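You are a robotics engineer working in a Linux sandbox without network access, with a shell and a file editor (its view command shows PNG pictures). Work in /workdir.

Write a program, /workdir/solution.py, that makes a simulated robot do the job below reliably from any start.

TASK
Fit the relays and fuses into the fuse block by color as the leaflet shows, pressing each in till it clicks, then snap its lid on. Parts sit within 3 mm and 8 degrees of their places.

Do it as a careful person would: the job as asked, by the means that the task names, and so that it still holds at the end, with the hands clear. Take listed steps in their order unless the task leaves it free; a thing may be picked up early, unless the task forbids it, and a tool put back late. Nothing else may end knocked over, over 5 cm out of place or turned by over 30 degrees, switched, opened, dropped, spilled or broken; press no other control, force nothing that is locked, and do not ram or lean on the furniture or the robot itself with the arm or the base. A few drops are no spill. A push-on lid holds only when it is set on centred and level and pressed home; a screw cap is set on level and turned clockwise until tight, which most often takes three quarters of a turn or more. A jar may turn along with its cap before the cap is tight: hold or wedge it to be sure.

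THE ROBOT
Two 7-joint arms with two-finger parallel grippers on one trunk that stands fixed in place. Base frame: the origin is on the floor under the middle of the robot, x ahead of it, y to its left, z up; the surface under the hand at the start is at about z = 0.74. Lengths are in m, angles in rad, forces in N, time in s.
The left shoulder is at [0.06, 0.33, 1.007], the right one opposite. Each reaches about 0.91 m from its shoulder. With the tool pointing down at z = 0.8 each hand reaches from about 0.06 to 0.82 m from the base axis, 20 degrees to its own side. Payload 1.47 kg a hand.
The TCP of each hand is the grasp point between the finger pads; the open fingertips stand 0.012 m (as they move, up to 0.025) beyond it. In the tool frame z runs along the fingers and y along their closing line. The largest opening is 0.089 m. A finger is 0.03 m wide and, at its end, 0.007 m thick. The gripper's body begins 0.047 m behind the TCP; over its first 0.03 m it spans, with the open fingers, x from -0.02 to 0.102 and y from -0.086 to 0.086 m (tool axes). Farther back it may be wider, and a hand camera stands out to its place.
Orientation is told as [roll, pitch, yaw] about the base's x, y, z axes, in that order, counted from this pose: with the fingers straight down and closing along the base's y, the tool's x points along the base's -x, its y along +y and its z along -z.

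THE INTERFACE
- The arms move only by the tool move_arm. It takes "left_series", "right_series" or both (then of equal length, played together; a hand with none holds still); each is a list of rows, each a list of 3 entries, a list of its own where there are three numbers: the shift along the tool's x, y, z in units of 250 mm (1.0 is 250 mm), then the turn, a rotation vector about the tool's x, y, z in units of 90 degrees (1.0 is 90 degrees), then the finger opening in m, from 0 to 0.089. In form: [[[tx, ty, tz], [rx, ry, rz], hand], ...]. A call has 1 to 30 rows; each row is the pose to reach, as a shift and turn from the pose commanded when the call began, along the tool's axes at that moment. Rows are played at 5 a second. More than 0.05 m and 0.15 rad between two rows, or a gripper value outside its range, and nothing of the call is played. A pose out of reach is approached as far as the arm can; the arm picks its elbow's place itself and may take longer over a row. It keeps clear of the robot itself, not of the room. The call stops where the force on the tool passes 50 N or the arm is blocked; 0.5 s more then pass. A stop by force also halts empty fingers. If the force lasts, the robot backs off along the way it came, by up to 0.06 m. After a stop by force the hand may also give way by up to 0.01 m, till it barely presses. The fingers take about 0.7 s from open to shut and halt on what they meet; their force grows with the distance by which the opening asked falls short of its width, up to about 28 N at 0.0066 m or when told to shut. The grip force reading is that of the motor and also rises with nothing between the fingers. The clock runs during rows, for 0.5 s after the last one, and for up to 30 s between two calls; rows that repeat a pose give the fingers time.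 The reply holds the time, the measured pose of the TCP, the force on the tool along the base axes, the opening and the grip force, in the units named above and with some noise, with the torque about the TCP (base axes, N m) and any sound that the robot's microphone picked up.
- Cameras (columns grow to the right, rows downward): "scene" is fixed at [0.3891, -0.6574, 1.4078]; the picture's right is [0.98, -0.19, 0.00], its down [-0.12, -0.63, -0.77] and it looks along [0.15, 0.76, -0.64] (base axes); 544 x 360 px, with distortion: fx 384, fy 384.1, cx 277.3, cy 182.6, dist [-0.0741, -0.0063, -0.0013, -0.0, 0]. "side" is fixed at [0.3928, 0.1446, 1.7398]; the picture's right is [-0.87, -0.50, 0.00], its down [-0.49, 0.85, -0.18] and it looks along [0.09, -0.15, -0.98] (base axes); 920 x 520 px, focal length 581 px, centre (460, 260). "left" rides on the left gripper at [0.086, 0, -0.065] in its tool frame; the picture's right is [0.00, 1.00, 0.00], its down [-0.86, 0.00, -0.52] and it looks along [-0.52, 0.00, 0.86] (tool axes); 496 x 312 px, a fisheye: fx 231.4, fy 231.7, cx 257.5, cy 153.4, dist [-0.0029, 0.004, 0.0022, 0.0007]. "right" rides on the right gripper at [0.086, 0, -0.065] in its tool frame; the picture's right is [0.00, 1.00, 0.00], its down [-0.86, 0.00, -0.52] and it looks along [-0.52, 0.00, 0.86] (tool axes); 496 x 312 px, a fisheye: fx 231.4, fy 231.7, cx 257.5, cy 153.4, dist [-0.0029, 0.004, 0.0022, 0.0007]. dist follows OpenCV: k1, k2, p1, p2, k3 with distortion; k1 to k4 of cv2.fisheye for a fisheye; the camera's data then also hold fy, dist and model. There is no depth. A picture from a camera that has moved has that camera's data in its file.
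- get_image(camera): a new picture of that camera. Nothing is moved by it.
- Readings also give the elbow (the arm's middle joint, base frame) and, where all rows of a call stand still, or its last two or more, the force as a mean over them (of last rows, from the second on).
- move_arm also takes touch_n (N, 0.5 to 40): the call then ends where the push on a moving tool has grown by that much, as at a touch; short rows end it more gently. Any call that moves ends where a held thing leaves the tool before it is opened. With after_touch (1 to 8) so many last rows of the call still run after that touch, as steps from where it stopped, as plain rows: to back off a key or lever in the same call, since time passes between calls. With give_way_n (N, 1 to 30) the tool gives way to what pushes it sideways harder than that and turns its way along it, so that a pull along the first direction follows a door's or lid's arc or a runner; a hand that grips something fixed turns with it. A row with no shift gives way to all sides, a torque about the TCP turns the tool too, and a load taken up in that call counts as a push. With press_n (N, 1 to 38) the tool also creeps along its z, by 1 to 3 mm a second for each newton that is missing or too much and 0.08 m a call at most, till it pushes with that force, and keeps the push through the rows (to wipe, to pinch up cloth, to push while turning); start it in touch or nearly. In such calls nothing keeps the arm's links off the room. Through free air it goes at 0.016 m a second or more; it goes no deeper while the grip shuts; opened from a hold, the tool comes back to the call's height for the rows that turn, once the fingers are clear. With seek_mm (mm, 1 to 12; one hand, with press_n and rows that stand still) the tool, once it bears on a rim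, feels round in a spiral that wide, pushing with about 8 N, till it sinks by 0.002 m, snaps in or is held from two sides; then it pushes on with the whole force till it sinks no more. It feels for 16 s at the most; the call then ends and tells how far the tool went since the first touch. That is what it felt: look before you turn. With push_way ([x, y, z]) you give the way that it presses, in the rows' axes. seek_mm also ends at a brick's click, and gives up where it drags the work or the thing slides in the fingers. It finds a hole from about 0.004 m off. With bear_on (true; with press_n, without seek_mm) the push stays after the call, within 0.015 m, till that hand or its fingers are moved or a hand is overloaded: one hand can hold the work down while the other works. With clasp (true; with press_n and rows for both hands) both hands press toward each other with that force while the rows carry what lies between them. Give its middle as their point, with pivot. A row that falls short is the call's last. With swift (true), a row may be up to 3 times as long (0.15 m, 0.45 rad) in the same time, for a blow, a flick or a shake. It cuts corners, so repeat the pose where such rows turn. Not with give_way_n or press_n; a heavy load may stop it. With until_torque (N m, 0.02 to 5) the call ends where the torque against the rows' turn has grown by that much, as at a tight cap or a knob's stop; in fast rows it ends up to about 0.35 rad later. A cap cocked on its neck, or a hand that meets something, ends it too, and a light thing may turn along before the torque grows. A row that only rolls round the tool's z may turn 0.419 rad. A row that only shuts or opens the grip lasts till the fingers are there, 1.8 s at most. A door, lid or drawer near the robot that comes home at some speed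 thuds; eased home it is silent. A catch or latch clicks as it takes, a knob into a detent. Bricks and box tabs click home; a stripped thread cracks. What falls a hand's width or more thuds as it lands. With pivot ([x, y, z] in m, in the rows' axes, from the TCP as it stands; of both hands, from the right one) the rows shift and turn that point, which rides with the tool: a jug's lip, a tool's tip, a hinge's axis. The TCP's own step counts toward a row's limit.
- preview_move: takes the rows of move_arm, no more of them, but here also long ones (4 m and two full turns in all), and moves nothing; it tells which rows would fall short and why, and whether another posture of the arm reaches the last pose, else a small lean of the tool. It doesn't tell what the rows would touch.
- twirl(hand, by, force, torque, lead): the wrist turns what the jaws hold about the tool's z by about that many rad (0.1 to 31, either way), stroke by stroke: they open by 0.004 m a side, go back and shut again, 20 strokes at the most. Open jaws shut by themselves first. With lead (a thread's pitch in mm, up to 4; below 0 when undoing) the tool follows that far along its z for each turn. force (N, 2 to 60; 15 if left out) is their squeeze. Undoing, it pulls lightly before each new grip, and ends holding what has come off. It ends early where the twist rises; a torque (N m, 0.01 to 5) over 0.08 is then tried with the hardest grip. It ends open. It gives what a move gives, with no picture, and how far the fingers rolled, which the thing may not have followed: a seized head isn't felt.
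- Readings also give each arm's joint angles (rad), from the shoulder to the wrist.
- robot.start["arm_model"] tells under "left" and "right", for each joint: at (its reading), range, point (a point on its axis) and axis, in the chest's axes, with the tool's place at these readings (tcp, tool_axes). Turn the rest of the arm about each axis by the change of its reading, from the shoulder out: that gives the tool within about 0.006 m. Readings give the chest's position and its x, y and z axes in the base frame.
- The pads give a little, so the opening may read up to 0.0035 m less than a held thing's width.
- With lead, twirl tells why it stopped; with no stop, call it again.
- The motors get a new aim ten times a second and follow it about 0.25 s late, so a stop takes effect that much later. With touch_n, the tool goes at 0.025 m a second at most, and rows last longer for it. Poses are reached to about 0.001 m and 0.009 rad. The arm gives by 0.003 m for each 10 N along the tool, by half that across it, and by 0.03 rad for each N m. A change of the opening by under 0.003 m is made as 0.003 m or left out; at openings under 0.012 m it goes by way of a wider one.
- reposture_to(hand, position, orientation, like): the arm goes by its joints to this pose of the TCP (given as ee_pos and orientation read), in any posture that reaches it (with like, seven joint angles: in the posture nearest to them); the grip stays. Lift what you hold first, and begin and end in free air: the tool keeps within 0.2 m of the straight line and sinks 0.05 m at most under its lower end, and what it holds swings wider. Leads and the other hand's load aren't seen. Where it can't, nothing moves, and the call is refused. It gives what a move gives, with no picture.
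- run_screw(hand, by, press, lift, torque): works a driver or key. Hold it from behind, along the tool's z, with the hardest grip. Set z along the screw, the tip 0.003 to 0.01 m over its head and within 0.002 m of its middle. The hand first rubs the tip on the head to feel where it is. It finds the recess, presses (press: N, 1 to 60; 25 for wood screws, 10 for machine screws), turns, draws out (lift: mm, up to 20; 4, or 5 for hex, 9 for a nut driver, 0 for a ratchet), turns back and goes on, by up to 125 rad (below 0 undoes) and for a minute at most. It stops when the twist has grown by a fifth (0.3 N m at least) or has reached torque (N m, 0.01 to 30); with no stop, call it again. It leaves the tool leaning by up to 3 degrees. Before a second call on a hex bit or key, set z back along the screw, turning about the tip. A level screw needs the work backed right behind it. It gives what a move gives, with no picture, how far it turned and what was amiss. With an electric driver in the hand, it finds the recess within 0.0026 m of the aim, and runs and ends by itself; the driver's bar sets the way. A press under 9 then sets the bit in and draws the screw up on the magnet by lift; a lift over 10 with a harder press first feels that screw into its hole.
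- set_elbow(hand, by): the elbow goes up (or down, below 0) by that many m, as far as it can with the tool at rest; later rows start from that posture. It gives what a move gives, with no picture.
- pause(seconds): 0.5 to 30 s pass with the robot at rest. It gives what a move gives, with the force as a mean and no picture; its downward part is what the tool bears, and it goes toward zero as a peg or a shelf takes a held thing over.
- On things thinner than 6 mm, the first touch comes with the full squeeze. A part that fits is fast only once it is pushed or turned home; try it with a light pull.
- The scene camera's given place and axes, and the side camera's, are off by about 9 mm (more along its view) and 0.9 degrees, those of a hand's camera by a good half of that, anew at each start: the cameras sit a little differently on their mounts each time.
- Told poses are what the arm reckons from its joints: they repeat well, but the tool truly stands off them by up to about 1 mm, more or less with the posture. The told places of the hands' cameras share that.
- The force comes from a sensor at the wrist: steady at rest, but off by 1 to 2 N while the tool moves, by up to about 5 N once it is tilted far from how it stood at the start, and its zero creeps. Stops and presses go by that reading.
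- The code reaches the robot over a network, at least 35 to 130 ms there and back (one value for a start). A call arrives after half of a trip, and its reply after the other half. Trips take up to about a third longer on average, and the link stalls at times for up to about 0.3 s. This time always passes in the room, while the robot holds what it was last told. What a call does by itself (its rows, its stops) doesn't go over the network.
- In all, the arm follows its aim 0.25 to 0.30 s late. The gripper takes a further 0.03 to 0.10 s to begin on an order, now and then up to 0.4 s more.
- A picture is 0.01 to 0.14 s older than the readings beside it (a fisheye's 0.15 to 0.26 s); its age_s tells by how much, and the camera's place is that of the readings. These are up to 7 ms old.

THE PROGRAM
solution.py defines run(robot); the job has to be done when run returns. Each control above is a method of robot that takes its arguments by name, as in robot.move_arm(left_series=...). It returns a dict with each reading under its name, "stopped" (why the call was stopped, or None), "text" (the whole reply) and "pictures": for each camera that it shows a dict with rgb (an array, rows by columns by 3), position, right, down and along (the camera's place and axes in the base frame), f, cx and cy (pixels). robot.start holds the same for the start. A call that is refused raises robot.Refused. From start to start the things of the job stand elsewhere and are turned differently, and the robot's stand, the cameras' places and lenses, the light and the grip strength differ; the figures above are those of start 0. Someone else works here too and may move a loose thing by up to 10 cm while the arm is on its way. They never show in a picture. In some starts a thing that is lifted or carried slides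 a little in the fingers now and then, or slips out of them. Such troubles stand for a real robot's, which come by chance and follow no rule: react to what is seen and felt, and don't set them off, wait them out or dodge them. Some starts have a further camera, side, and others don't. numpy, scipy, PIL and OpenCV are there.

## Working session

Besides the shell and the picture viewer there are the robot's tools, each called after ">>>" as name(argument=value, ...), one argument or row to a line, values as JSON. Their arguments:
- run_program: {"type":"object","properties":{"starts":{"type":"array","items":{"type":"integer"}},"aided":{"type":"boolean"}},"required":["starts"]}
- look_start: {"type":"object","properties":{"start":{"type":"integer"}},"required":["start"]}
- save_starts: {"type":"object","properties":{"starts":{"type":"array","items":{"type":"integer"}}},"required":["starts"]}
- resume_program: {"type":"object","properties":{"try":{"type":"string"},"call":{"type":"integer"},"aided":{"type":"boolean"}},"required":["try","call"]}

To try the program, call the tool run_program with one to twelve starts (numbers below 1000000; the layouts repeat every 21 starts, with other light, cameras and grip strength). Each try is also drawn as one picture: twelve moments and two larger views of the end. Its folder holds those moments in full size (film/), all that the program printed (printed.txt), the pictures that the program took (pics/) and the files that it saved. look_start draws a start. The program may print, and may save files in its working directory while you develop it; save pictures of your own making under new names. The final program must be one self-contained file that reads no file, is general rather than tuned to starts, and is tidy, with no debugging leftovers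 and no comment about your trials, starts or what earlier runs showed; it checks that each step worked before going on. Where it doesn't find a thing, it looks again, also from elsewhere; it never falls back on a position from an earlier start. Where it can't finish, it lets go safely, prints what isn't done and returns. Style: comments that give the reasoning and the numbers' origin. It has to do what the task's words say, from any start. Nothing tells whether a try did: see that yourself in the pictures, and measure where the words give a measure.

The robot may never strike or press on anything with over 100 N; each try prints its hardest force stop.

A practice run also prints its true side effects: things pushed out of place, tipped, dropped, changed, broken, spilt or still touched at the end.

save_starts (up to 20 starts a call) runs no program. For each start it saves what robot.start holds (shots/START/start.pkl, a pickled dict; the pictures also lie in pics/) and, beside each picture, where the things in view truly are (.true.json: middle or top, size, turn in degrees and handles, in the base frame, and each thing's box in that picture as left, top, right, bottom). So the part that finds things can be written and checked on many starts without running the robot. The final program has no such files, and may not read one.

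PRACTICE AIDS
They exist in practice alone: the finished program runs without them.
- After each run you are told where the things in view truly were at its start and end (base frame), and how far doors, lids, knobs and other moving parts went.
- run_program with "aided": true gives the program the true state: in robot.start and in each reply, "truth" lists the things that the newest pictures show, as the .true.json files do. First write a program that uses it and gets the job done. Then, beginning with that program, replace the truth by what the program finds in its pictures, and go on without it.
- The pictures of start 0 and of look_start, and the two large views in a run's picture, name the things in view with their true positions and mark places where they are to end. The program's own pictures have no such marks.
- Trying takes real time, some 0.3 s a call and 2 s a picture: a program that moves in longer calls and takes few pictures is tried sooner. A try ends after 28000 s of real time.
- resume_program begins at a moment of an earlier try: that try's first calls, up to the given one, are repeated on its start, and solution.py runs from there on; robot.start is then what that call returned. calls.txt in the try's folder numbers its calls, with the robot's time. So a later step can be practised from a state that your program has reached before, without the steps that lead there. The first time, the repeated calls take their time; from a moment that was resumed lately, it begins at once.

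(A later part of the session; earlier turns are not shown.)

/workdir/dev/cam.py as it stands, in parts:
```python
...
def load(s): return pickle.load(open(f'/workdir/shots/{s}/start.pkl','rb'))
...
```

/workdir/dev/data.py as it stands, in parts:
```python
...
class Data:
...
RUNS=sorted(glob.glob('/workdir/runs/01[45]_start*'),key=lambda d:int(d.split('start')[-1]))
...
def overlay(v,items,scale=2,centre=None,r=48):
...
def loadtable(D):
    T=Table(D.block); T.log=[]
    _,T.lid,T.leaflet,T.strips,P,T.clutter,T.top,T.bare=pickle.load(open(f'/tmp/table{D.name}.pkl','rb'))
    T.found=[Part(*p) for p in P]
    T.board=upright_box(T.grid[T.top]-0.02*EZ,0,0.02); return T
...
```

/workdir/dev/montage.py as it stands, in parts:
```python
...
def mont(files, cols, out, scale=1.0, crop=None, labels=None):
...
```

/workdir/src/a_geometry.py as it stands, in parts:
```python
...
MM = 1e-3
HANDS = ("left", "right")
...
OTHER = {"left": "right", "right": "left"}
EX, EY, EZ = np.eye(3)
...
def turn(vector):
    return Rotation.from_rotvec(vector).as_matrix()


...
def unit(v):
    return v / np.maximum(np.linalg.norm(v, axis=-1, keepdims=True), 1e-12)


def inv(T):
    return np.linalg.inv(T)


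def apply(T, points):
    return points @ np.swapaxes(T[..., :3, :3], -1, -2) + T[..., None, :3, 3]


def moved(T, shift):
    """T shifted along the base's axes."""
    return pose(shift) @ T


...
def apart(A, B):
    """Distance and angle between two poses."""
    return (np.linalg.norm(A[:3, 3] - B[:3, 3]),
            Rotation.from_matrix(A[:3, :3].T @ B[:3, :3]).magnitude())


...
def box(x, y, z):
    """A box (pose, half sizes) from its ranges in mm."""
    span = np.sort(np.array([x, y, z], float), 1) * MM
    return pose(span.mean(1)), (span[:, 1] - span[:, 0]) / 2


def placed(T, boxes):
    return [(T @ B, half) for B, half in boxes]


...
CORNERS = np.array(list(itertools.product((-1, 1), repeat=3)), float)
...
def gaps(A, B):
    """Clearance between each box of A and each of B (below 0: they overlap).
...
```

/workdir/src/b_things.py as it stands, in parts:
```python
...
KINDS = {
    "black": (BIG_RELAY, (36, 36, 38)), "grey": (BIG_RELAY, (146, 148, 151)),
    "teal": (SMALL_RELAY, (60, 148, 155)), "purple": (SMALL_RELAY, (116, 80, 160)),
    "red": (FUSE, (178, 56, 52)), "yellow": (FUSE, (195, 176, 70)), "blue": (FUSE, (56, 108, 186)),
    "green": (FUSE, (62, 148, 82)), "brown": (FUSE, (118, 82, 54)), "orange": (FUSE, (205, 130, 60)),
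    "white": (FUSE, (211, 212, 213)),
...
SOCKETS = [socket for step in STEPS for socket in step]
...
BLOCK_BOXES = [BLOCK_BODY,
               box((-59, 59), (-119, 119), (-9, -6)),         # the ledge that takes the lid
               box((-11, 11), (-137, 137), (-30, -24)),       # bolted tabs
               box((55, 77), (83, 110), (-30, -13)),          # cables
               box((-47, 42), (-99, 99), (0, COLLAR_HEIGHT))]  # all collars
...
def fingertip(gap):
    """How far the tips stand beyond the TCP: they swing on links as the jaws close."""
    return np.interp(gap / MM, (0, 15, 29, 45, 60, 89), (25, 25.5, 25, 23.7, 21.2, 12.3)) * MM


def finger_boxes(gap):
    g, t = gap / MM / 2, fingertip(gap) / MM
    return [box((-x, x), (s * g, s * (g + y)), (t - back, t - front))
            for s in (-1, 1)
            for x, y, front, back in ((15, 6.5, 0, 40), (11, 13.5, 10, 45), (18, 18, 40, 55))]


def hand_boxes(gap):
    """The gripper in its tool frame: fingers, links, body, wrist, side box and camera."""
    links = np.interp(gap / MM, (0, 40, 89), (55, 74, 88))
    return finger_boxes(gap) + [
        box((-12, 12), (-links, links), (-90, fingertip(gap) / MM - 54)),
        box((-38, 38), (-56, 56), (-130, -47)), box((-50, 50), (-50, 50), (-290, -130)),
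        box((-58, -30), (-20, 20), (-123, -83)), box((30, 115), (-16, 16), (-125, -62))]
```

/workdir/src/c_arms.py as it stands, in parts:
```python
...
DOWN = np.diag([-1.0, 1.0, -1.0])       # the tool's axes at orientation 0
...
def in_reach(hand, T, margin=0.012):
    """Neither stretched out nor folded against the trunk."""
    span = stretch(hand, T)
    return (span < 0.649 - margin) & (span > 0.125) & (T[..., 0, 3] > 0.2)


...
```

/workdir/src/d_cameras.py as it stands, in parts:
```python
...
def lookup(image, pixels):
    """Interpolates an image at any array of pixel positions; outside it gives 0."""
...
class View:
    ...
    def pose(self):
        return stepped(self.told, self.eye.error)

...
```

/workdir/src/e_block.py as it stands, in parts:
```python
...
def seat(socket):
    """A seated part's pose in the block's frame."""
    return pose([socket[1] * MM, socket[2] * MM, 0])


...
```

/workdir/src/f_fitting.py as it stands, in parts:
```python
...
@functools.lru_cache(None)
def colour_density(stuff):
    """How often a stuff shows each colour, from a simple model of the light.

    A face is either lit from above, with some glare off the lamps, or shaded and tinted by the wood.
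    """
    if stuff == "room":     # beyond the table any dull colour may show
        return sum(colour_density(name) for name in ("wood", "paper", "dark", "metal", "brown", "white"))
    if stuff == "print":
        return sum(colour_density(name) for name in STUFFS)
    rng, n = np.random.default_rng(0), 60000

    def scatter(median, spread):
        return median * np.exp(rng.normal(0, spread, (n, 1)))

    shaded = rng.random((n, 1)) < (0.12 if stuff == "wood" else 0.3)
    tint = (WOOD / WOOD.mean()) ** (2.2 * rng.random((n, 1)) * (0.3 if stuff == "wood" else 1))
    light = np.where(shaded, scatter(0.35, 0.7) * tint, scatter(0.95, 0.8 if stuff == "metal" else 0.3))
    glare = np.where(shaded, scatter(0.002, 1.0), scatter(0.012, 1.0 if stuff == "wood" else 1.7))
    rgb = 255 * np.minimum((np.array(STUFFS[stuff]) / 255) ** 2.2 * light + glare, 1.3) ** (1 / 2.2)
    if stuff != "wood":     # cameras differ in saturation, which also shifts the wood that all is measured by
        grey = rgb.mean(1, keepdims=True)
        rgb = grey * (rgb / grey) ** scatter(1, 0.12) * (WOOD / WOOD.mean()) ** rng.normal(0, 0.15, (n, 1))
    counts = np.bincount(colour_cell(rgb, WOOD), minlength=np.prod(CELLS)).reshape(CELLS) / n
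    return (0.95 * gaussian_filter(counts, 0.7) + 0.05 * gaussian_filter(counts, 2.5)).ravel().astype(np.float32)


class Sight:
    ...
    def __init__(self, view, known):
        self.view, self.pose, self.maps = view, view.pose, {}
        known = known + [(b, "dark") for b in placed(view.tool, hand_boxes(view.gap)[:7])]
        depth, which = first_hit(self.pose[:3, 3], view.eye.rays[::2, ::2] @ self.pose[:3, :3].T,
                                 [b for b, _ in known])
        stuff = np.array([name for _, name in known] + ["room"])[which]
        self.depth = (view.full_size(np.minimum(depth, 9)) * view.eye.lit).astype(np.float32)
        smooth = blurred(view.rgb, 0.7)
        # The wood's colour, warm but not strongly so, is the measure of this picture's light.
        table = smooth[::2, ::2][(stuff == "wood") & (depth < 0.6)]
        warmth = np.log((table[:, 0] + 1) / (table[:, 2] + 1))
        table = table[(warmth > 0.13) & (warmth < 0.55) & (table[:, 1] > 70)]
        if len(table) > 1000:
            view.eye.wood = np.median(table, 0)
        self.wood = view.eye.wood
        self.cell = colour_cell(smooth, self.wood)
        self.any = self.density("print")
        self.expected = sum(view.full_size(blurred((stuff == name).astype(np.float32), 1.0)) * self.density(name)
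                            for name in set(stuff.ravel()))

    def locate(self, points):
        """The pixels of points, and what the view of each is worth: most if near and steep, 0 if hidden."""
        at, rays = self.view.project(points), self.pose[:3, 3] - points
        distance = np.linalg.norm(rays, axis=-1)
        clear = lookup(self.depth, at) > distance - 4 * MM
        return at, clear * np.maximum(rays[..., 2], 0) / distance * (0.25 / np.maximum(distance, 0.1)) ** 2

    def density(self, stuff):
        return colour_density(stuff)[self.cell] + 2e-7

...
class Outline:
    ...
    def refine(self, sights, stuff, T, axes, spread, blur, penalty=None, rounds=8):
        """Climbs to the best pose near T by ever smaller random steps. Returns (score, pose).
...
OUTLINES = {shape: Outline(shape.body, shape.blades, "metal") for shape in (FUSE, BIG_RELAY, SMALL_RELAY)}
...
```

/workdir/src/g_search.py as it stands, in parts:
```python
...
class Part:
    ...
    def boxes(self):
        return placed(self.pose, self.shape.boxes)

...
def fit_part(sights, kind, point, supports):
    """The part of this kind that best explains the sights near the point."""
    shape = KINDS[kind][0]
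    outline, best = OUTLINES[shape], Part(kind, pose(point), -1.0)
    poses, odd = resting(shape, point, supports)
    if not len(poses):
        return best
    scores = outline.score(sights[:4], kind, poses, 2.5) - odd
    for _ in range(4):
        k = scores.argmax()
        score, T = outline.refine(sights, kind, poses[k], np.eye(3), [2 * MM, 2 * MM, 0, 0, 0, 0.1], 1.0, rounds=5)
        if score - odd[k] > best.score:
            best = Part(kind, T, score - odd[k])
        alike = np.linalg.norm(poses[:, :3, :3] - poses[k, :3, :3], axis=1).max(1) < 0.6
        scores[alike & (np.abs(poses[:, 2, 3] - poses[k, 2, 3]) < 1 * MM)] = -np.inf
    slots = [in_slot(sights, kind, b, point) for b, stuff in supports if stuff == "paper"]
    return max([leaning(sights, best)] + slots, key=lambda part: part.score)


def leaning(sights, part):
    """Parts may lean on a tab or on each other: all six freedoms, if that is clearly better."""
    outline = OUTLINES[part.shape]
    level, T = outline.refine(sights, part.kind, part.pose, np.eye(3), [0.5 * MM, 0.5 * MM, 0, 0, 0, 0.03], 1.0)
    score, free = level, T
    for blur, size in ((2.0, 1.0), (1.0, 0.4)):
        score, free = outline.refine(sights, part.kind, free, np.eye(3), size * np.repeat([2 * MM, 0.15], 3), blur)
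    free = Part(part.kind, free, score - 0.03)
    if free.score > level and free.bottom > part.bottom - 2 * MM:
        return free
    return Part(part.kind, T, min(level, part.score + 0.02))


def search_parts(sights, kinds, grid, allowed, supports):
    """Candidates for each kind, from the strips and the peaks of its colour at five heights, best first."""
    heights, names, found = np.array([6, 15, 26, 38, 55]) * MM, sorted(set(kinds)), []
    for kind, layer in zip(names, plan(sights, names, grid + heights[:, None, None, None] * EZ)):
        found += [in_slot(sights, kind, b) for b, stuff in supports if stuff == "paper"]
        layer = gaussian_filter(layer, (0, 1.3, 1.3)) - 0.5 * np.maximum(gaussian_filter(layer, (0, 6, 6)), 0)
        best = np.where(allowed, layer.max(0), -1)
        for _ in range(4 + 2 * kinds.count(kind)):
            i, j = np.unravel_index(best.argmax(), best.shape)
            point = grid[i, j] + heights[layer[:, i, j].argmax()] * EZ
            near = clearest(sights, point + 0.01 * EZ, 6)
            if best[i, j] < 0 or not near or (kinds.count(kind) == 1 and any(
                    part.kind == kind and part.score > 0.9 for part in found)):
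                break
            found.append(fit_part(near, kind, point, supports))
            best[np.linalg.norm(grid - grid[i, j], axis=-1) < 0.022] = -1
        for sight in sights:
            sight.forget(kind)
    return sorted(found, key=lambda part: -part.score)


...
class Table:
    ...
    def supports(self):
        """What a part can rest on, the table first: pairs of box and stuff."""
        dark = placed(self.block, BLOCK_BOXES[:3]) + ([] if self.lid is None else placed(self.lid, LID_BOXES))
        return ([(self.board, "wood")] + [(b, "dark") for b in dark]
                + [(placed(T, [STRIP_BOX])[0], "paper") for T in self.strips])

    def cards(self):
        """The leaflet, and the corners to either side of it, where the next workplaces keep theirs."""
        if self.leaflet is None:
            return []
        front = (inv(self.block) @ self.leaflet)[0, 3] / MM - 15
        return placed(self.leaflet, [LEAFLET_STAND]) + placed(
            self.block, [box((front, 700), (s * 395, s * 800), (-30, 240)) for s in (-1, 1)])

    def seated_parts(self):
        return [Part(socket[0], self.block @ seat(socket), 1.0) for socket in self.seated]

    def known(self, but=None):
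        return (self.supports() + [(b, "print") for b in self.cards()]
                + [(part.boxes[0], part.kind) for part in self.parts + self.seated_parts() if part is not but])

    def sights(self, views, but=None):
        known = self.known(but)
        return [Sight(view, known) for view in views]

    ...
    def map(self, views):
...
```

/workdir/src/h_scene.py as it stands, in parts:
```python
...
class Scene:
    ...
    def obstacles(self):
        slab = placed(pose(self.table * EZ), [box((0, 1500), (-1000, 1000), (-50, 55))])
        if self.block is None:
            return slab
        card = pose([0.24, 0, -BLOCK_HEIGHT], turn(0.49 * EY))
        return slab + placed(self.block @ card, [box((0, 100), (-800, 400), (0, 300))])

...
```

View /workdir/view/b.png

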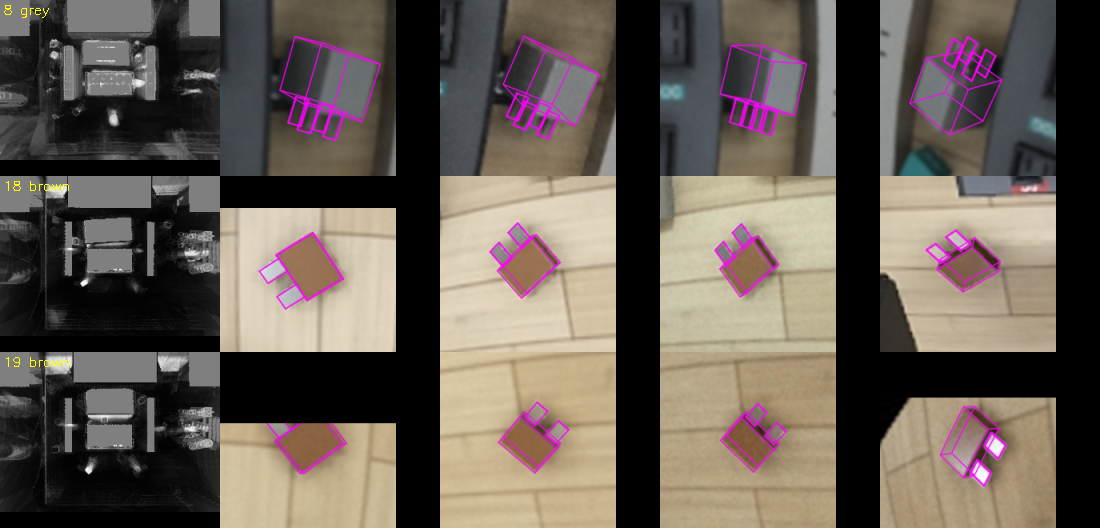

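```bash
cd /workdir && python - <<'E'
p='/workdir/src/g_search.py'; s=open(p).read()
i=s.index('def leaning'); j=s.index('def search_parts')
s=s[:i]+'''def leaning(sights, part):
    """Parts may lean on a tab or on each other: all six freedoms, if that is clearly better."""
    if part.score < 0.25:
        return part
    outline, middle, axes = OUTLINES[part.shape], part.shape.body[0], np.eye(3)
    level, T = outline.refine(sights, part.kind, part.pose, axes, [0.5 * MM, 0.5 * MM, 0, 0, 0, 0.03], 1.0)
    tries = []
    for lean in (0 * EX, 0.35 * EZ, -0.35 * EZ, 0.25 * EX, -0.25 * EX):
        start = Part(part.kind, T @ middle @ pose(R=turn(lean)) @ inv(middle), 0)
        tries.append(outline.refine(sights, part.kind, moved(start.pose, (part.bottom - start.bottom) * EZ),
                                    axes, np.repeat([2 * MM, 0.1], 3), 1.5, rounds=5))
    score, free = outline.refine(sights, part.kind, max(tries, key=lambda t: t[0])[1], axes,
                                 np.repeat([0.8 * MM, 0.05], 3), 1.0)
    free = Part(part.kind, free, score - 0.03)
    if free.score > level and free.bottom > part.bottom - 8 * MM:
        return free
    return Part(part.kind, T, min(level, part.score + 0.02))


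def true_kind(sights, part):
    """Of the kinds of this shape, the one whose colour fits best: brown also answers to orange."""
    kinds = [kind for kind in KINDS if KINDS[kind][0] is part.shape]
    outline, fits = OUTLINES[part.shape], 0
    points, areas = apply(part.pose, outline.points[outline.extra == 0]), outline.areas[outline.extra == 0]
    for sight in sights:
        at, worth = sight.locate(points)
        weight = (worth > 0) * np.maximum((areas @ part.pose[:3, :3].T * (sight.pose[:3, 3] - points)).sum(1), 0)
        fits = fits + np.array([lookup(np.log(sight.density(kind)), at) @ weight for kind in kinds])
    part.fits = dict(zip(kinds, fits / len(sights) / outline.area / 0.2))
    return kinds[np.argmax(fits)]


'''+s[j:]
s=s.replace('''            found.append(fit_part(near, kind, point, supports))
''','''            part = fit_part(near, kind, point, supports)
            if true_kind(near, part) == kind:
                found.append(part)
''')
open(p,'w').write(s)
E
cat > dev/t_close.py <<'E'
import sys; sys.path.insert(0,'/workdir/dev')
from data import *
from multiprocessing import Pool
cv2.setNumThreads(1)
def job(d):
    D=Data(d); T=loadtable(D); T.parts=T.found; res=[]; ims=[]
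    for h,t,vs in D.close:
        k=t['name'].split()[0]
        now=[x for x in vs[-1].truth if x['name']==t['name'] and np.linalg.norm(np.array(x['centre'])-t['centre'])<.003]
        if not now: continue
        c=np.array(t['centre']); old=[p for p in T.parts if p.kind==k and np.linalg.norm(p.centre-c)<.02]
        S=T.sights(vs,old[0] if old else None); t0=time.time()
        f=fit_part(S,k,old[0].centre if old else c,T.supports()); true_kind(S,f)
        hull=(f.pose@f.shape.hull[0])[:3,3]
        m=sorted(((v-f.fits[k],n) for n,v in f.fits.items() if n!=k))[-1]
        tilt=np.degrees(np.arccos(np.abs(f.pose[2,:3]).max())); axis='xyz'[np.abs(f.pose[2,:3]).argmax()]
        res.append((D.name,k,f.score,(hull-c)*1e3,tilt,axis,m,apart(f.pose,old[0].pose) if old else None,time.time()-t0,t['tilt'],t['foot_top_z']))
        if not old or np.linalg.norm(hull-c)>.003 or (D.name=='8' and k=='grey'): ims+=[overlay(v,[(f.boxes,(255,0,255))],2.5,c,44) for v in vs]
    return res,ims
if __name__=='__main__':
    R=Pool(2).map(job,RUNS,1); res=sum([r[0] for r in R],[]); ims=sum([r[1] for r in R],[])
    print(len(res),'time',np.mean([r[8] for r in res]))
    for k in KINDS:
        q=[r for r in res if r[1]==k]; e=np.array([r[3] for r in q])
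        print(k,'score min %.2f med %.2f'%(min(r[2] for r in q),np.median([r[2] for r in q])),'err rms',np.sqrt((e**2).mean(0)).round(1),'worst margin %.1f %s'%max(r[6] for r in q))
    for r in res:
        if np.linalg.norm(r[3])>2.5 or r[4]>2 or r[5]=='x' or r[2]<.55 or r[6][0]>-1: print(r[0],r[1],'%.2f'%r[2],r[3].round(1),'tilt %.0f'%r[4],r[5],'%.1f %s'%r[6],r[9],r[10])
    if ims: mont(ims,6,'/workdir/view/b.png',scale=.8)
E
export OMP_NUM_THREADS=1 OPENBLAS_NUM_THREADS=1; time python dev/t_close.py
```

```text
178 time 0.6269800421896945
black score min 0.62 med 0.78 err rms [0.5 0.7 0.8] worst margin 0.2 grey
grey score min 0.57 med 0.77 err rms [0.6 0.6 0.7] worst margin -1.2 black
teal score min 0.92 med 1.18 err rms [0.7 0.6 0.7] worst margin -3.8 purple
purple score min 1.12 med 1.20 err rms [0.7 0.8 0.6] worst margin -5.5 teal
red score min 1.04 med 1.40 err rms [0.4 0.5 0.7] worst margin -2.6 brown
yellow score min 0.97 med 1.48 err rms [0.6 0.5 1. ] worst margin -3.0 white
blue score min 0.93 med 1.57 err rms [0.4 0.6 0.8] worst margin -2.9 white
green score min 0.91 med 1.39 err rms [0.4 0.5 0.7] worst margin -2.6 white
brown score min 1.08 med 1.31 err rms [0.4 0.4 0.7] worst margin -3.6 white
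orange score min 0.86 med 1.43 err rms [0.5 0.6 0.9] worst margin -0.8 brown
white score min 0.37 med 1.35 err rms [0.3 0.5 0.6] worst margin -3.4 brown
1 black 0.83 [-0.3 -1.1 -0.5] tilt 0 y -0.9 grey 90 [0.74, 0.768]
1 green 1.29 [ 0.2 -0.6  0.6] tilt 17 y -7.9 white 103 [0.74, 0.756]
1 orange 1.19 [ 0.1 -1.3  1.3] tilt 2 y -5.5 brown 90 [0.74, 0.749]
2 black 0.67 [-0.6  0.4 -1.1] tilt 2 y -1.4 grey 90 [0.74, 0.768]
2 yellow 1.52 [ 1.  -0.5  1.1] tilt 4 y -8.6 white 90 [0.74, 0.749]
2 green 1.50 [ 0.6 -0.7  0.6] tilt 3 y -7.7 white 90 [0.74, 0.749]
2 orange 1.51 [ 0.3 -0.4  0.8] tilt 6 y -5.3 brown 90 [0.74, 0.749]
4 black 0.62 [-0.3  0.5 -0.9] tilt 4 y -1.3 grey 90 [0.74, 0.768]
4 purple 1.29 [ 0.7 -0.2 -0.5] tilt 5 y -5.8 teal 90 [0.74, 0.755]
4 teal 1.31 [-0.3 -0.6 -0. ] tilt 6 y -5.5 purple 90 [0.74, 0.755]
4 blue 1.51 [0.5 0.1 0.1] tilt 8 y -5.7 white 90 [0.74, 0.749]
5 black 0.87 [ 0.4  0.3 -0.4] tilt 0 y -0.8 grey 90 [0.74, 0.768]
5 teal 1.32 [-0.8  0.2 -0.7] tilt 5 y -6.1 purple 90 [0.74, 0.755]
5 yellow 1.48 [-0.4 -0.6  1.2] tilt 3 y -8.9 white 90 [0.74, 0.749]
5 orange 1.46 [ 0.3 -0.6  1.2] tilt 3 y -6.9 brown 90 [0.74, 0.749]
6 black 0.71 [-0.2 -0.9  0.3] tilt 5 y -1.2 grey 90 [0.74, 0.768]
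6 black 0.87 [-0.6 -0.1  0.7] tilt 7 y -1.6 grey 90 [0.74, 0.768]
6 purple 1.21 [-0.7 -1.1  0.1] tilt 6 y -6.0 teal 90 [0.74, 0.755]
6 teal 1.19 [-0.3 -1.1  0.8] tilt 5 y -5.9 purple 90 [0.74, 0.755]
6 orange 1.39 [-1.   0.8  0.5] tilt 3 y -6.8 brown 90 [0.74, 0.749]
7 yellow 1.44 [ 1.5 -0.4  2.5] tilt 5 y -8.6 orange 90 [0.74, 0.749]
7 black 0.82 [ 1.4 -1.1  0.7] tilt 0 y -0.8 grey 90 [0.74, 0.768]
7 purple 1.28 [ 1.8 -1.6  0.7] tilt nan y -6.3 teal 90 [0.74, 0.755]
7 red 1.37 [-0.3 -0.1  0.2] tilt 2 y -7.3 brown 90 [0.74, 0.749]
7 blue 1.57 [0.1 0.2 0.1] tilt 2 y -8.1 white 90 [0.74, 0.749]
7 green 1.36 [ 0.8 -0.2  0.6] tilt 3 y -8.0 white 90 [0.74, 0.749]
7 orange 0.86 [-1.   0.6  0.9] tilt 5 y -1.4 white 90 [0.74, 0.749]
8 black 0.82 [ 0.3 -0.8 -0.6] tilt 2 y -1.8 grey 90 [0.74, 0.768]
8 grey 0.70 [ 0.6 -1.   0.2] tilt 19 y -1.2 black 90 [0.74, 0.776]
8 teal 1.15 [ 0.7 -0.7  0.6] tilt 4 y -5.8 purple 90 [0.74, 0.755]
8 blue 1.57 [-1.1  0.1  1. ] tilt 3 y -7.7 white 90 [0.74, 0.749]
8 white 1.26 [-0.4  0.2  0.5] tilt 2 y -5.9 brown 90 [0.74, 0.749]
9 blue 1.57 [ 0.5 -0.1  1.3] tilt 3 y -7.5 white 90 [0.74, 0.749]
9 white 0.37 [-0.1 -0.4  0.3] tilt 0 z -3.4 brown 0 [0.745, 0.779]
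13 black 0.88 [ 0.2 -0.3  0.9] tilt 5 y -1.2 grey 90 [0.74, 0.768]
13 black 0.70 [-0.6 -0.7  1.2] tilt 7 y -0.5 grey 90 [0.74, 0.768]
13 teal 1.14 [0.2 0.1 1.2] tilt 7 y -5.2 purple 90 [0.74, 0.755]
13 orange 1.45 [-0.2 -0.3  0.6] tilt 4 y -4.5 brown 90 [0.74, 0.749]
14 black 0.84 [-0.1  0.1 -0.1] tilt 0 z -0.6 grey 0 [0.745, 0.782]
14 green 1.07 [ 0.8  0.2 -0.4] tilt 17 y -5.8 white 85 [0.739, 0.758]
14 white 1.35 [0.1 1.1 0.1] tilt 3 y -5.9 brown 90 [0.74, 0.749]
16 black 0.77 [ 0.3  0.4 -0.5] tilt 0 y -0.4 grey 90 [0.74, 0.768]
17 black 0.72 [ 0.2 -0.4  1. ] tilt 6 y -0.7 grey 90 [0.74, 0.768]
17 black 0.87 [0.6 1.4 0.9] tilt 4 y -1.1 grey 90 [0.74, 0.768]
17 yellow 1.36 [-0.   1.2 -0.1] tilt 15 y -8.2 orange 105 [0.74, 0.757]
18 black 0.67 [ 0.7  0.3 -0.2] tilt 0 y 0.2 grey 90 [0.74, 0.768]
18 black 0.86 [ 0.1 -1.4  0.2] tilt 8 y -1.0 grey 90 [0.74, 0.768]
18 yellow 1.43 [ 0.2  0.6 -0.5] tilt 15 y -6.1 white 102 [0.74, 0.756]
19 black 0.66 [ 0.1 -0.8 -0.8] tilt 2 y -1.0 grey 90 [0.74, 0.768]
19 teal 1.22 [ 0.6 -1.3  0.4] tilt 7 y -5.9 purple 90 [0.74, 0.755]
19 red 1.40 [-0.4  0.3  0.4] tilt 13 y -7.7 brown 90 [0.74, 0.749]
19 green 1.38 [0.2 0.6 0.7] tilt 5 y -8.0 white 90 [0.74, 0.749]
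19 orange 1.02 [-0.2  0.3  0.2] tilt 0 z -0.8 brown 0 [0.745, 0.779]
20 black 0.71 [-1.3 -0.1 -2.1] tilt 2 y -1.9 grey 90 [0.74, 0.768]
20 teal 1.21 [-1.6  0.4 -1.5] tilt 5 y -6.1 purple 90 [0.74, 0.755]
20 yellow 1.50 [ 0.1 -0.   1.1] tilt 12 y -8.5 white 101 [0.74, 0.756]
20 blue 1.60 [0.4 0.6 0.9] tilt 2 y -7.4 white 90 [0.74, 0.749]
20 green 1.43 [-0.1  0.1  0.2] tilt 9 y -7.7 white 90 [0.74, 0.749]
20 brown 1.33 [-0.2 -0.1  0.9] tilt 3 y -4.3 orange 90 [0.74, 0.749]
20 orange 1.53 [-0.5  0.4  0.9] tilt 2 y -6.9 brown 90 [0.74, 0.749]
20 white 1.41 [-0.   0.8  1.1] tilt 2 y -6.0 brown 90 [0.74, 0.749]/workdir/dev/t_close.py:16: RuntimeWarning: invalid value encountered in arccos
  tilt=np.degrees(np.arccos(np.abs(f.pose[2,:3]).max())); axis='xyz'[np.abs(f.pose[2,:3]).argmax()]
/workdir/dev/t_close.py:16: RuntimeWarning: invalid value encountered in arccos
  tilt=np.degrees(np.arccos(np.abs(f.pose[2,:3]).max())); axis='xyz'[np.abs(f.pose[2,:3]).argmax()]

real	1m20.929s
user	2m32.733s
sys	0m0.530s
```

```bash
cd /workdir && python - <<'E'
p='/workdir/src/f_fitting.py'; s=open(p).read()
s=s.replace("def colour_density(stuff):","def colour_density(stuff, shade=0.3):")
s=s.replace('''(0.12 if stuff == "wood" else 0.3)''','''(0.12 if stuff == "wood" else shade)''')
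open(p,'w').write(s)
p='/workdir/src/g_search.py'; s=open(p).read()
i=s.index('def true_kind'); j=s.index('def search_parts')
s=s[:i]+'''def true_kind(sights, part):
    """Of the kinds of this shape, the one that fits its lit upper face best. In the shade orange
    passes for brown, and grey for black."""
    kinds, outline = [kind for kind in KINDS if KINDS[kind][0] is part.shape], OUTLINES[part.shape]
    upper = (outline.extra == 0) & (unit(outline.areas) @ part.pose[2, :3] > 0.6)
    fits = np.zeros(len(kinds))
    for sight in sights:
        at, worth = sight.locate(apply(part.pose, outline.points[upper]))
        fits += [lookup(np.log(colour_density(kind, 0.02)[sight.cell] + 1e-6), at) @ (worth > 0) for kind in kinds]
    part.fits = dict(zip(kinds, fits / len(sights) / upper.sum()))
    return kinds[fits.argmax()]


'''+s[j:]
s=s.replace('''def leaning(sights, part):
    """Parts may lean on a tab or on each other: all six freedoms, if that is clearly better."""
    if part.score < 0.25:
        return part
''','''def leaning(sights, part, props):
    """A part may lean on one of the props: all six freedoms, if that is clearly better."""
''')
s=s.replace('''    tries = []
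    for lean in''','''    flat, tries = Part(part.kind, T, min(level, part.score + 0.02)), []
    if part.score < 0.25 or gaps(part.boxes, props).min() > 4 * MM:
        return flat
    for lean in''')
s=s.replace('''    if free.score > level and free.bottom > part.bottom - 8 * MM:
        return free
    return Part(part.kind, T, min(level, part.score + 0.02))
''','''    propped = abs(free.pose[2, :3]).max() < np.cos(0.15) and gaps(free.boxes, props).min() < 2 * MM
    return free if propped and free.score > level and free.bottom > part.bottom - 8 * MM else flat
''')
s=s.replace("return max([leaning(sights, best)] + slots","return max([leaning(sights, best, [b for b, _ in sights[0].known[1:]])] + slots")
open(p,'w').write(s)
p='/workdir/src/f_fitting.py'; s=open(p).read()
s=s.replace("self.view, self.pose, self.maps = view, view.pose, {}","self.view, self.known, self.pose, self.maps = view, known, view.pose, {}")
open(p,'w').write(s)
E
sed -i 's/np.abs(f.pose\[2,:3\]).max()))/min(1,np.abs(f.pose[2,:3]).max())))/' dev/t_close.py
export OMP_NUM_THREADS=1 OPENBLAS_NUM_THREADS=1; time python dev/t_close.py
```

```text
178 time 0.3953013929088464
black score min 0.61 med 0.78 err rms [0.5 0.6 0.6] worst margin -1.7 grey
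grey score min 0.57 med 0.77 err rms [0.6 0.6 0.7] worst margin -3.2 black
teal score min 0.92 med 1.18 err rms [0.6 0.5 0.6] worst margin -7.1 purple
purple score min 1.12 med 1.19 err rms [0.7 0.8 0.6] worst margin -7.3 teal
red score min 1.04 med 1.40 err rms [0.4 0.5 0.7] worst margin -4.0 white
yellow score min 0.97 med 1.48 err rms [0.5 0.5 0.7] worst margin -7.3 white
blue score min 0.93 med 1.55 err rms [0.4 0.6 0.8] worst margin -5.1 white
green score min 0.91 med 1.39 err rms [0.4 0.4 0.8] worst margin -5.7 yellow
brown score min 1.08 med 1.29 err rms [0.4 0.4 0.8] worst margin -3.3 white
orange score min 0.86 med 1.41 err rms [0.5 0.6 0.8] worst margin -1.0 white
white score min 0.37 med 1.35 err rms [0.3 0.5 0.8] worst margin -4.2 brown
1 green 1.29 [ 0.2 -0.6  0.6] tilt 17 y -8.3 yellow 103 [0.74, 0.756]
7 purple 1.28 [ 1.8 -1.6  0.7] tilt 0 y -8.6 teal 90 [0.74, 0.755]
8 grey 0.70 [ 0.6 -1.   0.2] tilt 19 y -3.9 black 90 [0.74, 0.776]
9 white 0.37 [-0.1 -0.4  0.3] tilt 0 z -6.2 brown 0 [0.745, 0.779]
14 green 1.07 [ 0.8  0.2 -0.4] tilt 17 y -5.7 yellow 85 [0.739, 0.758]
17 yellow 1.36 [-0.   1.2 -0.1] tilt 15 y -8.4 orange 105 [0.74, 0.757]
18 yellow 1.43 [ 0.2  0.6 -0.5] tilt 15 y -7.3 white 102 [0.74, 0.756]
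19 red 1.40 [-0.4  0.3  0.4] tilt 13 y -8.2 yellow 90 [0.74, 0.749]
20 yellow 1.50 [ 0.1 -0.   1.1] tilt 12 y -8.8 orange 101 [0.74, 0.756]
20 green 1.43 [-0.1  0.1  0.2] tilt 9 y -8.0 yellow 90 [0.74, 0.749]
real	0m58.963s
user	1m51.621s
sys	0m0.600s
```

```bash
cd /workdir && python - <<'E'
p='/workdir/src/g_search.py'; s=open(p).read()
s=s.replace('''    def sights(self, views, but=None):''','''    def obstacles(self, but=None):
        """Everything that a hand must keep off, the table's plane first."""
        fixed = placed(self.block, [box((-1200, 1200), (-1200, 1200), (-130, -30))] + BLOCK_BOXES)
        return (fixed + [b for b, _ in self.supports()[4:]] + self.cards() + self.clutter
                + [part.boxes[0] for part in self.seated_parts()]
                + [b for part in self.parts if part is not but for b in part.boxes])

    def sights(self, views, but=None):''')
open(p,'w').write(s)
E
cat > src/i_grasps.py <<'E'


# ---------------------------------------------------------------- choosing a grasp

def clearance(poses, boxes, obstacles):
    """The least gap between boxes that ride with each pose and the obstacles, up to 30 mm."""
    room = np.full(len(poses), 0.03)
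    for b in placed(poses, boxes):
        low, high = apply(b[0], CORNERS * b[1]).min((0, 1)), apply(b[0], CORNERS * b[1]).max((0, 1))
        swept = (pose((low + high) / 2), (high - low) / 2)
        near = [o for o, gap in zip(obstacles, gaps([swept], obstacles)[0]) if gap < 0.03]
        if near:
            room = np.minimum(room, gaps([b], near).min((1, 2)))
    return room


class Grasp:
    """hold: the tool's pose in the part's frame. The jaws open by play on either side of width."""

    def __init__(self, hold, width, play, room=0.0, area=0.0):
        self.hold, self.width, self.play, self.room, self.area = hold, width, play, room, area

    @property
    def opening(self):
        return self.width + 2 * self.play


def pad_area(shape, holds, width):
    """How much of the body's face lies under a pad, in square millimetres."""
    B, half = shape.body
    spots = np.linspace(-0.95, 0.95, 20)
    across = np.abs(holds[0, :3, 1]).argmax()
    points = np.insert(np.stack(np.meshgrid(spots, spots), -1).reshape(-1, 2), across, 0, axis=1) * half + B[:3, 3]
    seen = apply(inv(holds), points)
    under = (np.abs(seen[..., 0]) < 15 * MM) & (seen[..., 2] < fingertip(width))
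    return under.mean(1) * 4 * half.prod() / half[across] / MM ** 2


def holds_across(part, axis, tilt, camera):
    """Tool poses in the part's frame that close along one of its axes, coming from above
    at a tilt: all offsets along the fingers' width, at several depths."""
    B, half = part.shape.hull if axis == 2 else part.shape.body
    up = part.pose[2, :3] * (np.arange(3) != axis)
    down = -np.sign(up) * (np.arange(3) == np.abs(up).argmax())
    y = camera * np.eye(3)[axis]
    z = turn(tilt * np.eye(3)[axis]) @ down
    R = np.stack([np.cross(y, z), y, z], 1)
    reach = np.abs(R.T) @ half
    width = 2 * half[axis]
    tips = [(u, 0, depth - reach[2] - fingertip(width)) for u in np.arange(-24, 24.1, 1.5) * MM
            for depth in np.r_[5:10, 11:22:2] * MM]
    return pose(B[:3, 3], R) @ pose(tips), width


def grasps(part, obstacles, tilts):
    """Every grasp of the part that fits between the obstacles, with the widest opening that does."""
    found = []
    for axis, tilt, camera in itertools.product(range(3), tilts, (1, -1)):
        if abs(part.pose[2, axis]) > 0.5:
            continue
        holds, width = holds_across(part, axis, tilt, camera)
        area = pad_area(part.shape, holds, width)
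        above = clearance(part.pose @ holds, finger_boxes(width), obstacles[:1]) > 1.5 * MM
        holds, area = holds[above & (area > 35)], area[above & (area > 35)]
        best, plays = np.full(len(holds), -1.0), np.zeros(len(holds))
        for play in np.array([7, 5, 3.5, 2.5, 1.5]) * MM if len(holds) else ():
            room = np.minimum(clearance(part.pose @ holds, hand_boxes(width + 2 * play), obstacles[1:]), play)
            best, plays = np.maximum(room, best), np.where(room > best, play, plays)
        found += [Grasp(*entry) for entry in zip(holds, [width] * len(holds), plays, best, area) if entry[3] > 0]
    return found
E
cat > /tmp/t.py <<'E'
import sys; sys.path.insert(0,'/workdir/dev')
from data import *
for d in RUNS:
    s=d.split('start')[-1]
    class D: name=s; block=pickle.load(open(f'/tmp/table{s}.pkl','rb'))[0]
    T=loadtable(D); T.parts=T.found; t0=time.time(); out=[]; nstd=0
    for so in SOCKETS:
        c=[p for p in T.parts if p.kind==so[0]]
        if not c: continue
        p=c[0]; O=T.obstacles(p); G=grasps(p,O,np.radians([0,15,-15,30,-30,45,-45]))
        H=np.array([g.hold for g in G]).reshape(-1,4,4); room=np.array([g.room for g in G])*1e3; area=np.array([g.area for g in G])
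        rs={h:in_reach(h,p.pose@H) for h in HANDS}
        ins={h:bool(in_reach(h,T.block@seat(so)@pose(.04*EZ,DOWN))) for h in HANDS}
        f=lambda m:room[m].max() if m.any() else -1
        tl=np.degrees(np.arccos(np.clip(np.abs(H[:,:3,2]).max(1),-1,1)))
        anyr=rs['left']|rs['right']
        if p.pose[2,2]>.9:
            ok=np.zeros(len(G),bool)
            for h in HANDS: ok|=rs[h]&in_reach(h,T.block@seat(so)@H)&(tl<1)
            std=f(ok); tag='UP'
        else:
            cover=(H[:,2,3]+.015*np.abs(H[:,2,0])+np.maximum(0,.025*H[:,2,2]))*1e3
            okh=np.zeros(len(G),bool)
            for h in HANDS: okh|=rs[h]&ins[OTHER[h]]
            side=(np.abs(H[:,2,1])<.1)&(cover<p.shape.size[2]*1e3-13)&(area>45)&(tl<1)
            std=f(side&okh&(H[:,2,0]<0)); tag='S %.1f S\' %.1f Sany %.1f'%(std,f(side&okh&(H[:,2,0]>0)),f(side&anyr))
        if std<2.4: out.append('   %s %s %s | vert %.1f 15: %.1f 30: %.1f 45: %.1f noreach %.1f'%(p.kind,np.round((p.centre-T.block[:3,3])[:2]*1e3).astype(int),tag,f(anyr&(tl<1)),f(anyr&(tl<16)),f(anyr&(tl<31)),f(anyr),f(tl<99)))
        else: nstd+=1
        T.parts.remove(p); T.seated.append(so)
    print(s,T.block[:2,3].round(2),nstd,'%.0f s'%(time.time()-t0)); print('\n'.join(out),flush=True)
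E
export OMP_NUM_THREADS=1 OPENBLAS_NUM_THREADS=1; time python /tmp/t.py
```

```text
1 [0.54 0.03] 7 11 s
   teal [  87 -241] S -1.0 S' -1.0 Sany -1.0 | vert 7.0 15: 7.0 30: 7.0 45: 7.0 noreach 7.0
   green [-21 137] S -1.0 S' -1.0 Sany -1.0 | vert -1.0 15: 4.0 30: 4.0 45: 4.0 noreach 4.0
   blue [213 153] S -1.0 S' -1.0 Sany -1.0 | vert 7.0 15: 7.0 30: 7.0 45: 7.0 noreach 7.0
   red [163 164] S -1.0 S' -1.0 Sany -1.0 | vert 6.4 15: 7.0 30: 7.0 45: 7.0 noreach 7.0
   orange [ 73 103] S -1.0 S' -1.0 Sany -1.0 | vert -1.0 15: 3.8 30: 3.8 45: 3.8 noreach 3.8
2 [ 0.54 -0.02] 8 13 s
   green [ -6 161] S 0.4 S' 0.4 Sany 0.4 | vert 5.6 15: 7.0 30: 7.0 45: 7.0 noreach 7.0
   red [ 81 157] S -1.0 S' -1.0 Sany -1.0 | vert 3.5 15: 3.5 30: 3.5 45: 3.5 noreach 3.5
   white [193 161] S -1.0 S' -1.0 Sany -1.0 | vert 7.0 15: 7.0 30: 7.0 45: 7.0 noreach 7.0
   orange [ 59 142] S -1.0 S' -1.0 Sany -1.0 | vert 4.4 15: 5.0 30: 5.0 45: 5.0 noreach 5.0
4 [0.54 0.03] 8 12 s
   purple [ 268 -252] S -1.0 S' -1.0 Sany -1.0 | vert -1.0 15: 7.0 30: 7.0 45: 7.0 noreach 7.0
   green [ -2 129] S -1.0 S' -1.0 Sany -1.0 | vert 7.0 15: 7.0 30: 7.0 45: 7.0 noreach 7.0
   blue [204 190] S -1.0 S' -1.0 Sany -1.0 | vert 7.0 15: 7.0 30: 7.0 45: 7.0 noreach 7.0
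   orange [ 52 145] S -1.0 S' -1.0 Sany -1.0 | vert 5.0 15: 5.0 30: 5.0 45: 5.0 noreach 5.0
5 [ 0.54 -0.07] 8 12 s
   teal [  55 -157] S -1.0 S' -1.0 Sany -1.0 | vert 4.9 15: 5.1 30: 6.5 45: 6.5 noreach 6.5
   green [-99  26] S -1.0 S' -1.0 Sany -1.0 | vert 7.0 15: 7.0 30: 7.0 45: 7.0 noreach 7.0
   blue [220 167] S -1.0 S' -1.0 Sany -1.0 | vert -1.0 15: 7.0 30: 7.0 45: 7.0 noreach 7.0
   white [249 244] S -1.0 S' -1.0 Sany -1.0 | vert -1.0 15: 7.0 30: 7.0 45: 7.0 noreach 7.0
6 [ 0.54 -0.02] 10 13 s
   teal [ 78 -50] S -1.0 S' -1.0 Sany -1.0 | vert 1.2 15: 1.2 30: 1.2 45: 1.2 noreach 1.2
   green [-85  14] S -1.0 S' -1.0 Sany -1.0 | vert 7.0 15: 7.0 30: 7.0 45: 7.0 noreach 7.0
7 [ 0.59 -0.12] 4 13 s
   black [  12 -290] S -1.0 S' -1.0 Sany 7.0 | vert 7.0 15: 7.0 30: 7.0 45: 7.0 noreach 7.0
   teal [ -47 -136] S -1.0 S' -1.0 Sany -1.0 | vert 7.0 15: 7.0 30: 7.0 45: 7.0 noreach 7.0
   purple [ 152 -291] S -1.0 S' -1.0 Sany 7.0 | vert 7.0 15: 7.0 30: 7.0 45: 7.0 noreach 7.0
   green [ -1 165] S -1.0 S' -1.0 Sany -1.0 | vert 2.4 15: 6.4 30: 6.9 45: 6.9 noreach 6.9
   blue [147 148] S -1.0 S' -1.0 Sany -1.0 | vert -1.0 15: 7.0 30: 7.0 45: 7.0 noreach 7.0
   white [183 267] S -1.0 S' -1.0 Sany -1.0 | vert -1.0 15: 7.0 30: 7.0 45: 7.0 noreach 7.0
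   orange [ 91 139] S -1.0 S' -1.0 Sany -1.0 | vert 7.0 15: 7.0 30: 7.0 45: 7.0 noreach 7.0
   brown [-94 242] S -1.0 S' -1.0 Sany -1.0 | vert 7.0 15: 7.0 30: 7.0 45: 7.0 noreach 7.0
8 [ 0.59 -0.12] 7 10 s
   black [ 121 -144] S -1.0 S' -1.0 Sany 7.0 | vert 7.0 15: 7.0 30: 7.0 45: 7.0 noreach 7.0
   teal [  64 -166] S -1.0 S' -1.0 Sany -1.0 | vert 7.0 15: 7.0 30: 7.0 45: 7.0 noreach 7.0
   purple [ 187 -132] S -1.0 S' -1.0 Sany -1.0 | vert -1.0 15: 7.0 30: 7.0 45: 7.0 noreach 7.0
   blue [200 277] S -1.0 S' -1.0 Sany -1.0 | vert -1.0 15: 7.0 30: 7.0 45: 7.0 noreach 7.0
9 [ 0.54 -0.02] 7 14 s
   grey [  30 -143] S 1.5 S' 1.5 Sany 1.5 | vert 7.0 15: 7.0 30: 7.0 45: 7.0 noreach 7.0
   black [  74 -122] S -1.0 S' -1.0 Sany -1.0 | vert 7.0 15: 7.0 30: 7.0 45: 7.0 noreach 7.0
   purple [ 188 -148] S -1.0 S' 4.4 Sany 4.4 | vert 6.4 15: 7.0 30: 7.0 45: 7.0 noreach 7.0
   green [-39 147] S -1.0 S' -1.0 Sany -1.0 | vert 4.4 15: 4.4 30: 4.4 45: 4.4 noreach 4.4
   orange [ 56 145] S -1.0 S' -1.0 Sany -1.0 | vert 7.0 15: 7.0 30: 7.0 45: 7.0 noreach 7.0
13 [0.59 0.03] 7 12 s
   black [-79 -77] S 0.2 S' 0.2 Sany 0.2 | vert 7.0 15: 7.0 30: 7.0 45: 7.0 noreach 7.0
   teal [  65 -145] S -1.0 S' -1.0 Sany -1.0 | vert 7.0 15: 7.0 30: 7.0 45: 7.0 noreach 7.0
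   purple [ 205 -238] S -1.0 S' -1.0 Sany -1.0 | vert -1.0 15: 7.0 30: 7.0 45: 7.0 noreach 7.0
   white [104 152] S -1.0 S' -1.0 Sany -1.0 | vert 1.6 15: 1.6 30: 1.6 45: 1.6 noreach 1.6
   orange [ 63 158] S -1.0 S' -1.0 Sany -1.0 | vert 1.5 15: 2.8 30: 2.8 45: 2.8 noreach 2.8
14 [0.59 0.08] 6 12 s
   black [ 111 -204] UP | vert 7.0 15: 7.0 30: 7.0 45: 7.0 noreach 7.0
   teal [  57 -142] S -1.0 S' -1.0 Sany -1.0 | vert 6.9 15: 7.0 30: 7.0 45: 7.0 noreach 7.0
   purple [ 171 -165] S -1.0 S' -1.0 Sany -1.0 | vert -1.0 15: 2.3 30: 4.0 45: 4.0 noreach 7.0
   green [ -5 139] S -1.0 S' -1.0 Sany -1.0 | vert -1.0 15: 2.5 30: 2.5 45: 2.5 noreach 2.5
   blue [197 248] S -1.0 S' -1.0 Sany -1.0 | vert -1.0 15: 7.0 30: 7.0 45: 7.0 noreach 7.0
   white [144 158] S -1.0 S' -1.0 Sany -1.0 | vert 1.6 15: 1.9 30: 1.9 45: 1.9 noreach 1.9
16 [0.59 0.08] 4 11 s
   black [ 111 -205] UP | vert 7.0 15: 7.0 30: 7.0 45: 7.0 noreach 7.0
   teal [  52 -155] S -1.0 S' -1.0 Sany -1.0 | vert 7.0 15: 7.0 30: 7.0 45: 7.0 noreach 7.0
   purple [ 167 -143] S -1.0 S' -1.0 Sany -1.0 | vert -1.0 15: 6.6 30: 7.0 45: 7.0 noreach 7.0
   green [-38 263] S -1.0 S' -1.0 Sany -1.0 | vert 7.0 15: 7.0 30: 7.0 45: 7.0 noreach 7.0
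   blue [152 261] S 0.4 S' 0.4 Sany 0.4 | vert 6.7 15: 7.0 30: 7.0 45: 7.0 noreach 7.0
   yellow [ -1 303] S -1.0 S' -1.0 Sany -1.0 | vert 7.0 15: 7.0 30: 7.0 45: 7.0 noreach 7.0
   white [247 276] S -1.0 S' -1.0 Sany -1.0 | vert -1.0 15: 7.0 30: 7.0 45: 7.0 noreach 7.0
   brown [-120  189] S 1.5 S' 1.5 Sany 1.5 | vert 7.0 15: 7.0 30: 7.0 45: 7.0 noreach 7.0
17 [ 0.54 -0.02] 8 13 s
   yellow [-13 143] S -1.0 S' -1.0 Sany -1.0 | vert 4.0 15: 7.0 30: 7.0 45: 7.0 noreach 7.0
   red [129 160] S -1.0 S' -1.0 Sany -1.0 | vert 4.4 15: 4.4 30: 4.4 45: 4.4 noreach 4.4
   white [230 241] S -1.0 S' -1.0 Sany -1.0 | vert 7.0 15: 7.0 30: 7.0 45: 7.0 noreach 7.0
   orange [ 64 158] S -1.0 S' -1.0 Sany -1.0 | vert 3.5 15: 3.5 30: 3.5 45: 3.5 noreach 3.5
18 [0.54 0.08] 9 12 s
   black [  54 -159] S 1.6 S' 1.6 Sany 1.6 | vert 7.0 15: 7.0 30: 7.0 45: 7.0 noreach 7.0
   yellow [ 21 139] S -1.0 S' -1.0 Sany -1.0 | vert 5.0 15: 5.0 30: 5.0 45: 5.0 noreach 5.0
19 [0.59 0.03] 7 11 s
   purple [ 176 -160] S -1.0 S' -1.0 Sany -1.0 | vert -1.0 15: 4.1 30: 4.3 45: 4.5 noreach 5.0
   green [ 46 150] S -1.0 S' -1.0 Sany -1.0 | vert 7.0 15: 7.0 30: 7.0 45: 7.0 noreach 7.0
   red [81 26] S -1.0 S' -1.0 Sany -1.0 | vert 7.0 15: 7.0 30: 7.0 45: 7.0 noreach 7.0
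   white [159 147] S -1.0 S' -1.0 Sany -1.0 | vert 4.1 15: 4.1 30: 4.1 45: 4.1 noreach 4.3
20 [ 0.54 -0.02] 8 12 s
   teal [  55 -146] S -1.0 S' -1.0 Sany -1.0 | vert 7.0 15: 7.0 30: 7.0 45: 7.0 noreach 7.0
   green [ 17 160] S -1.0 S' -1.0 Sany -1.0 | vert 0.7 15: 0.9 30: 2.7 45: 2.7 noreach 2.7
   yellow [-16 145] S -1.0 S' -1.0 Sany -1.0 | vert 3.6 15: 5.8 30: 7.0 45: 7.0 noreach 7.0
   orange [ 19 257] S -1.0 S' -1.0 Sany -1.0 | vert 7.0 15: 7.0 30: 7.0 45: 7.0 noreach 7.0
real	2m59.318s
user	2m55.656s
sys	0m3.636s
```

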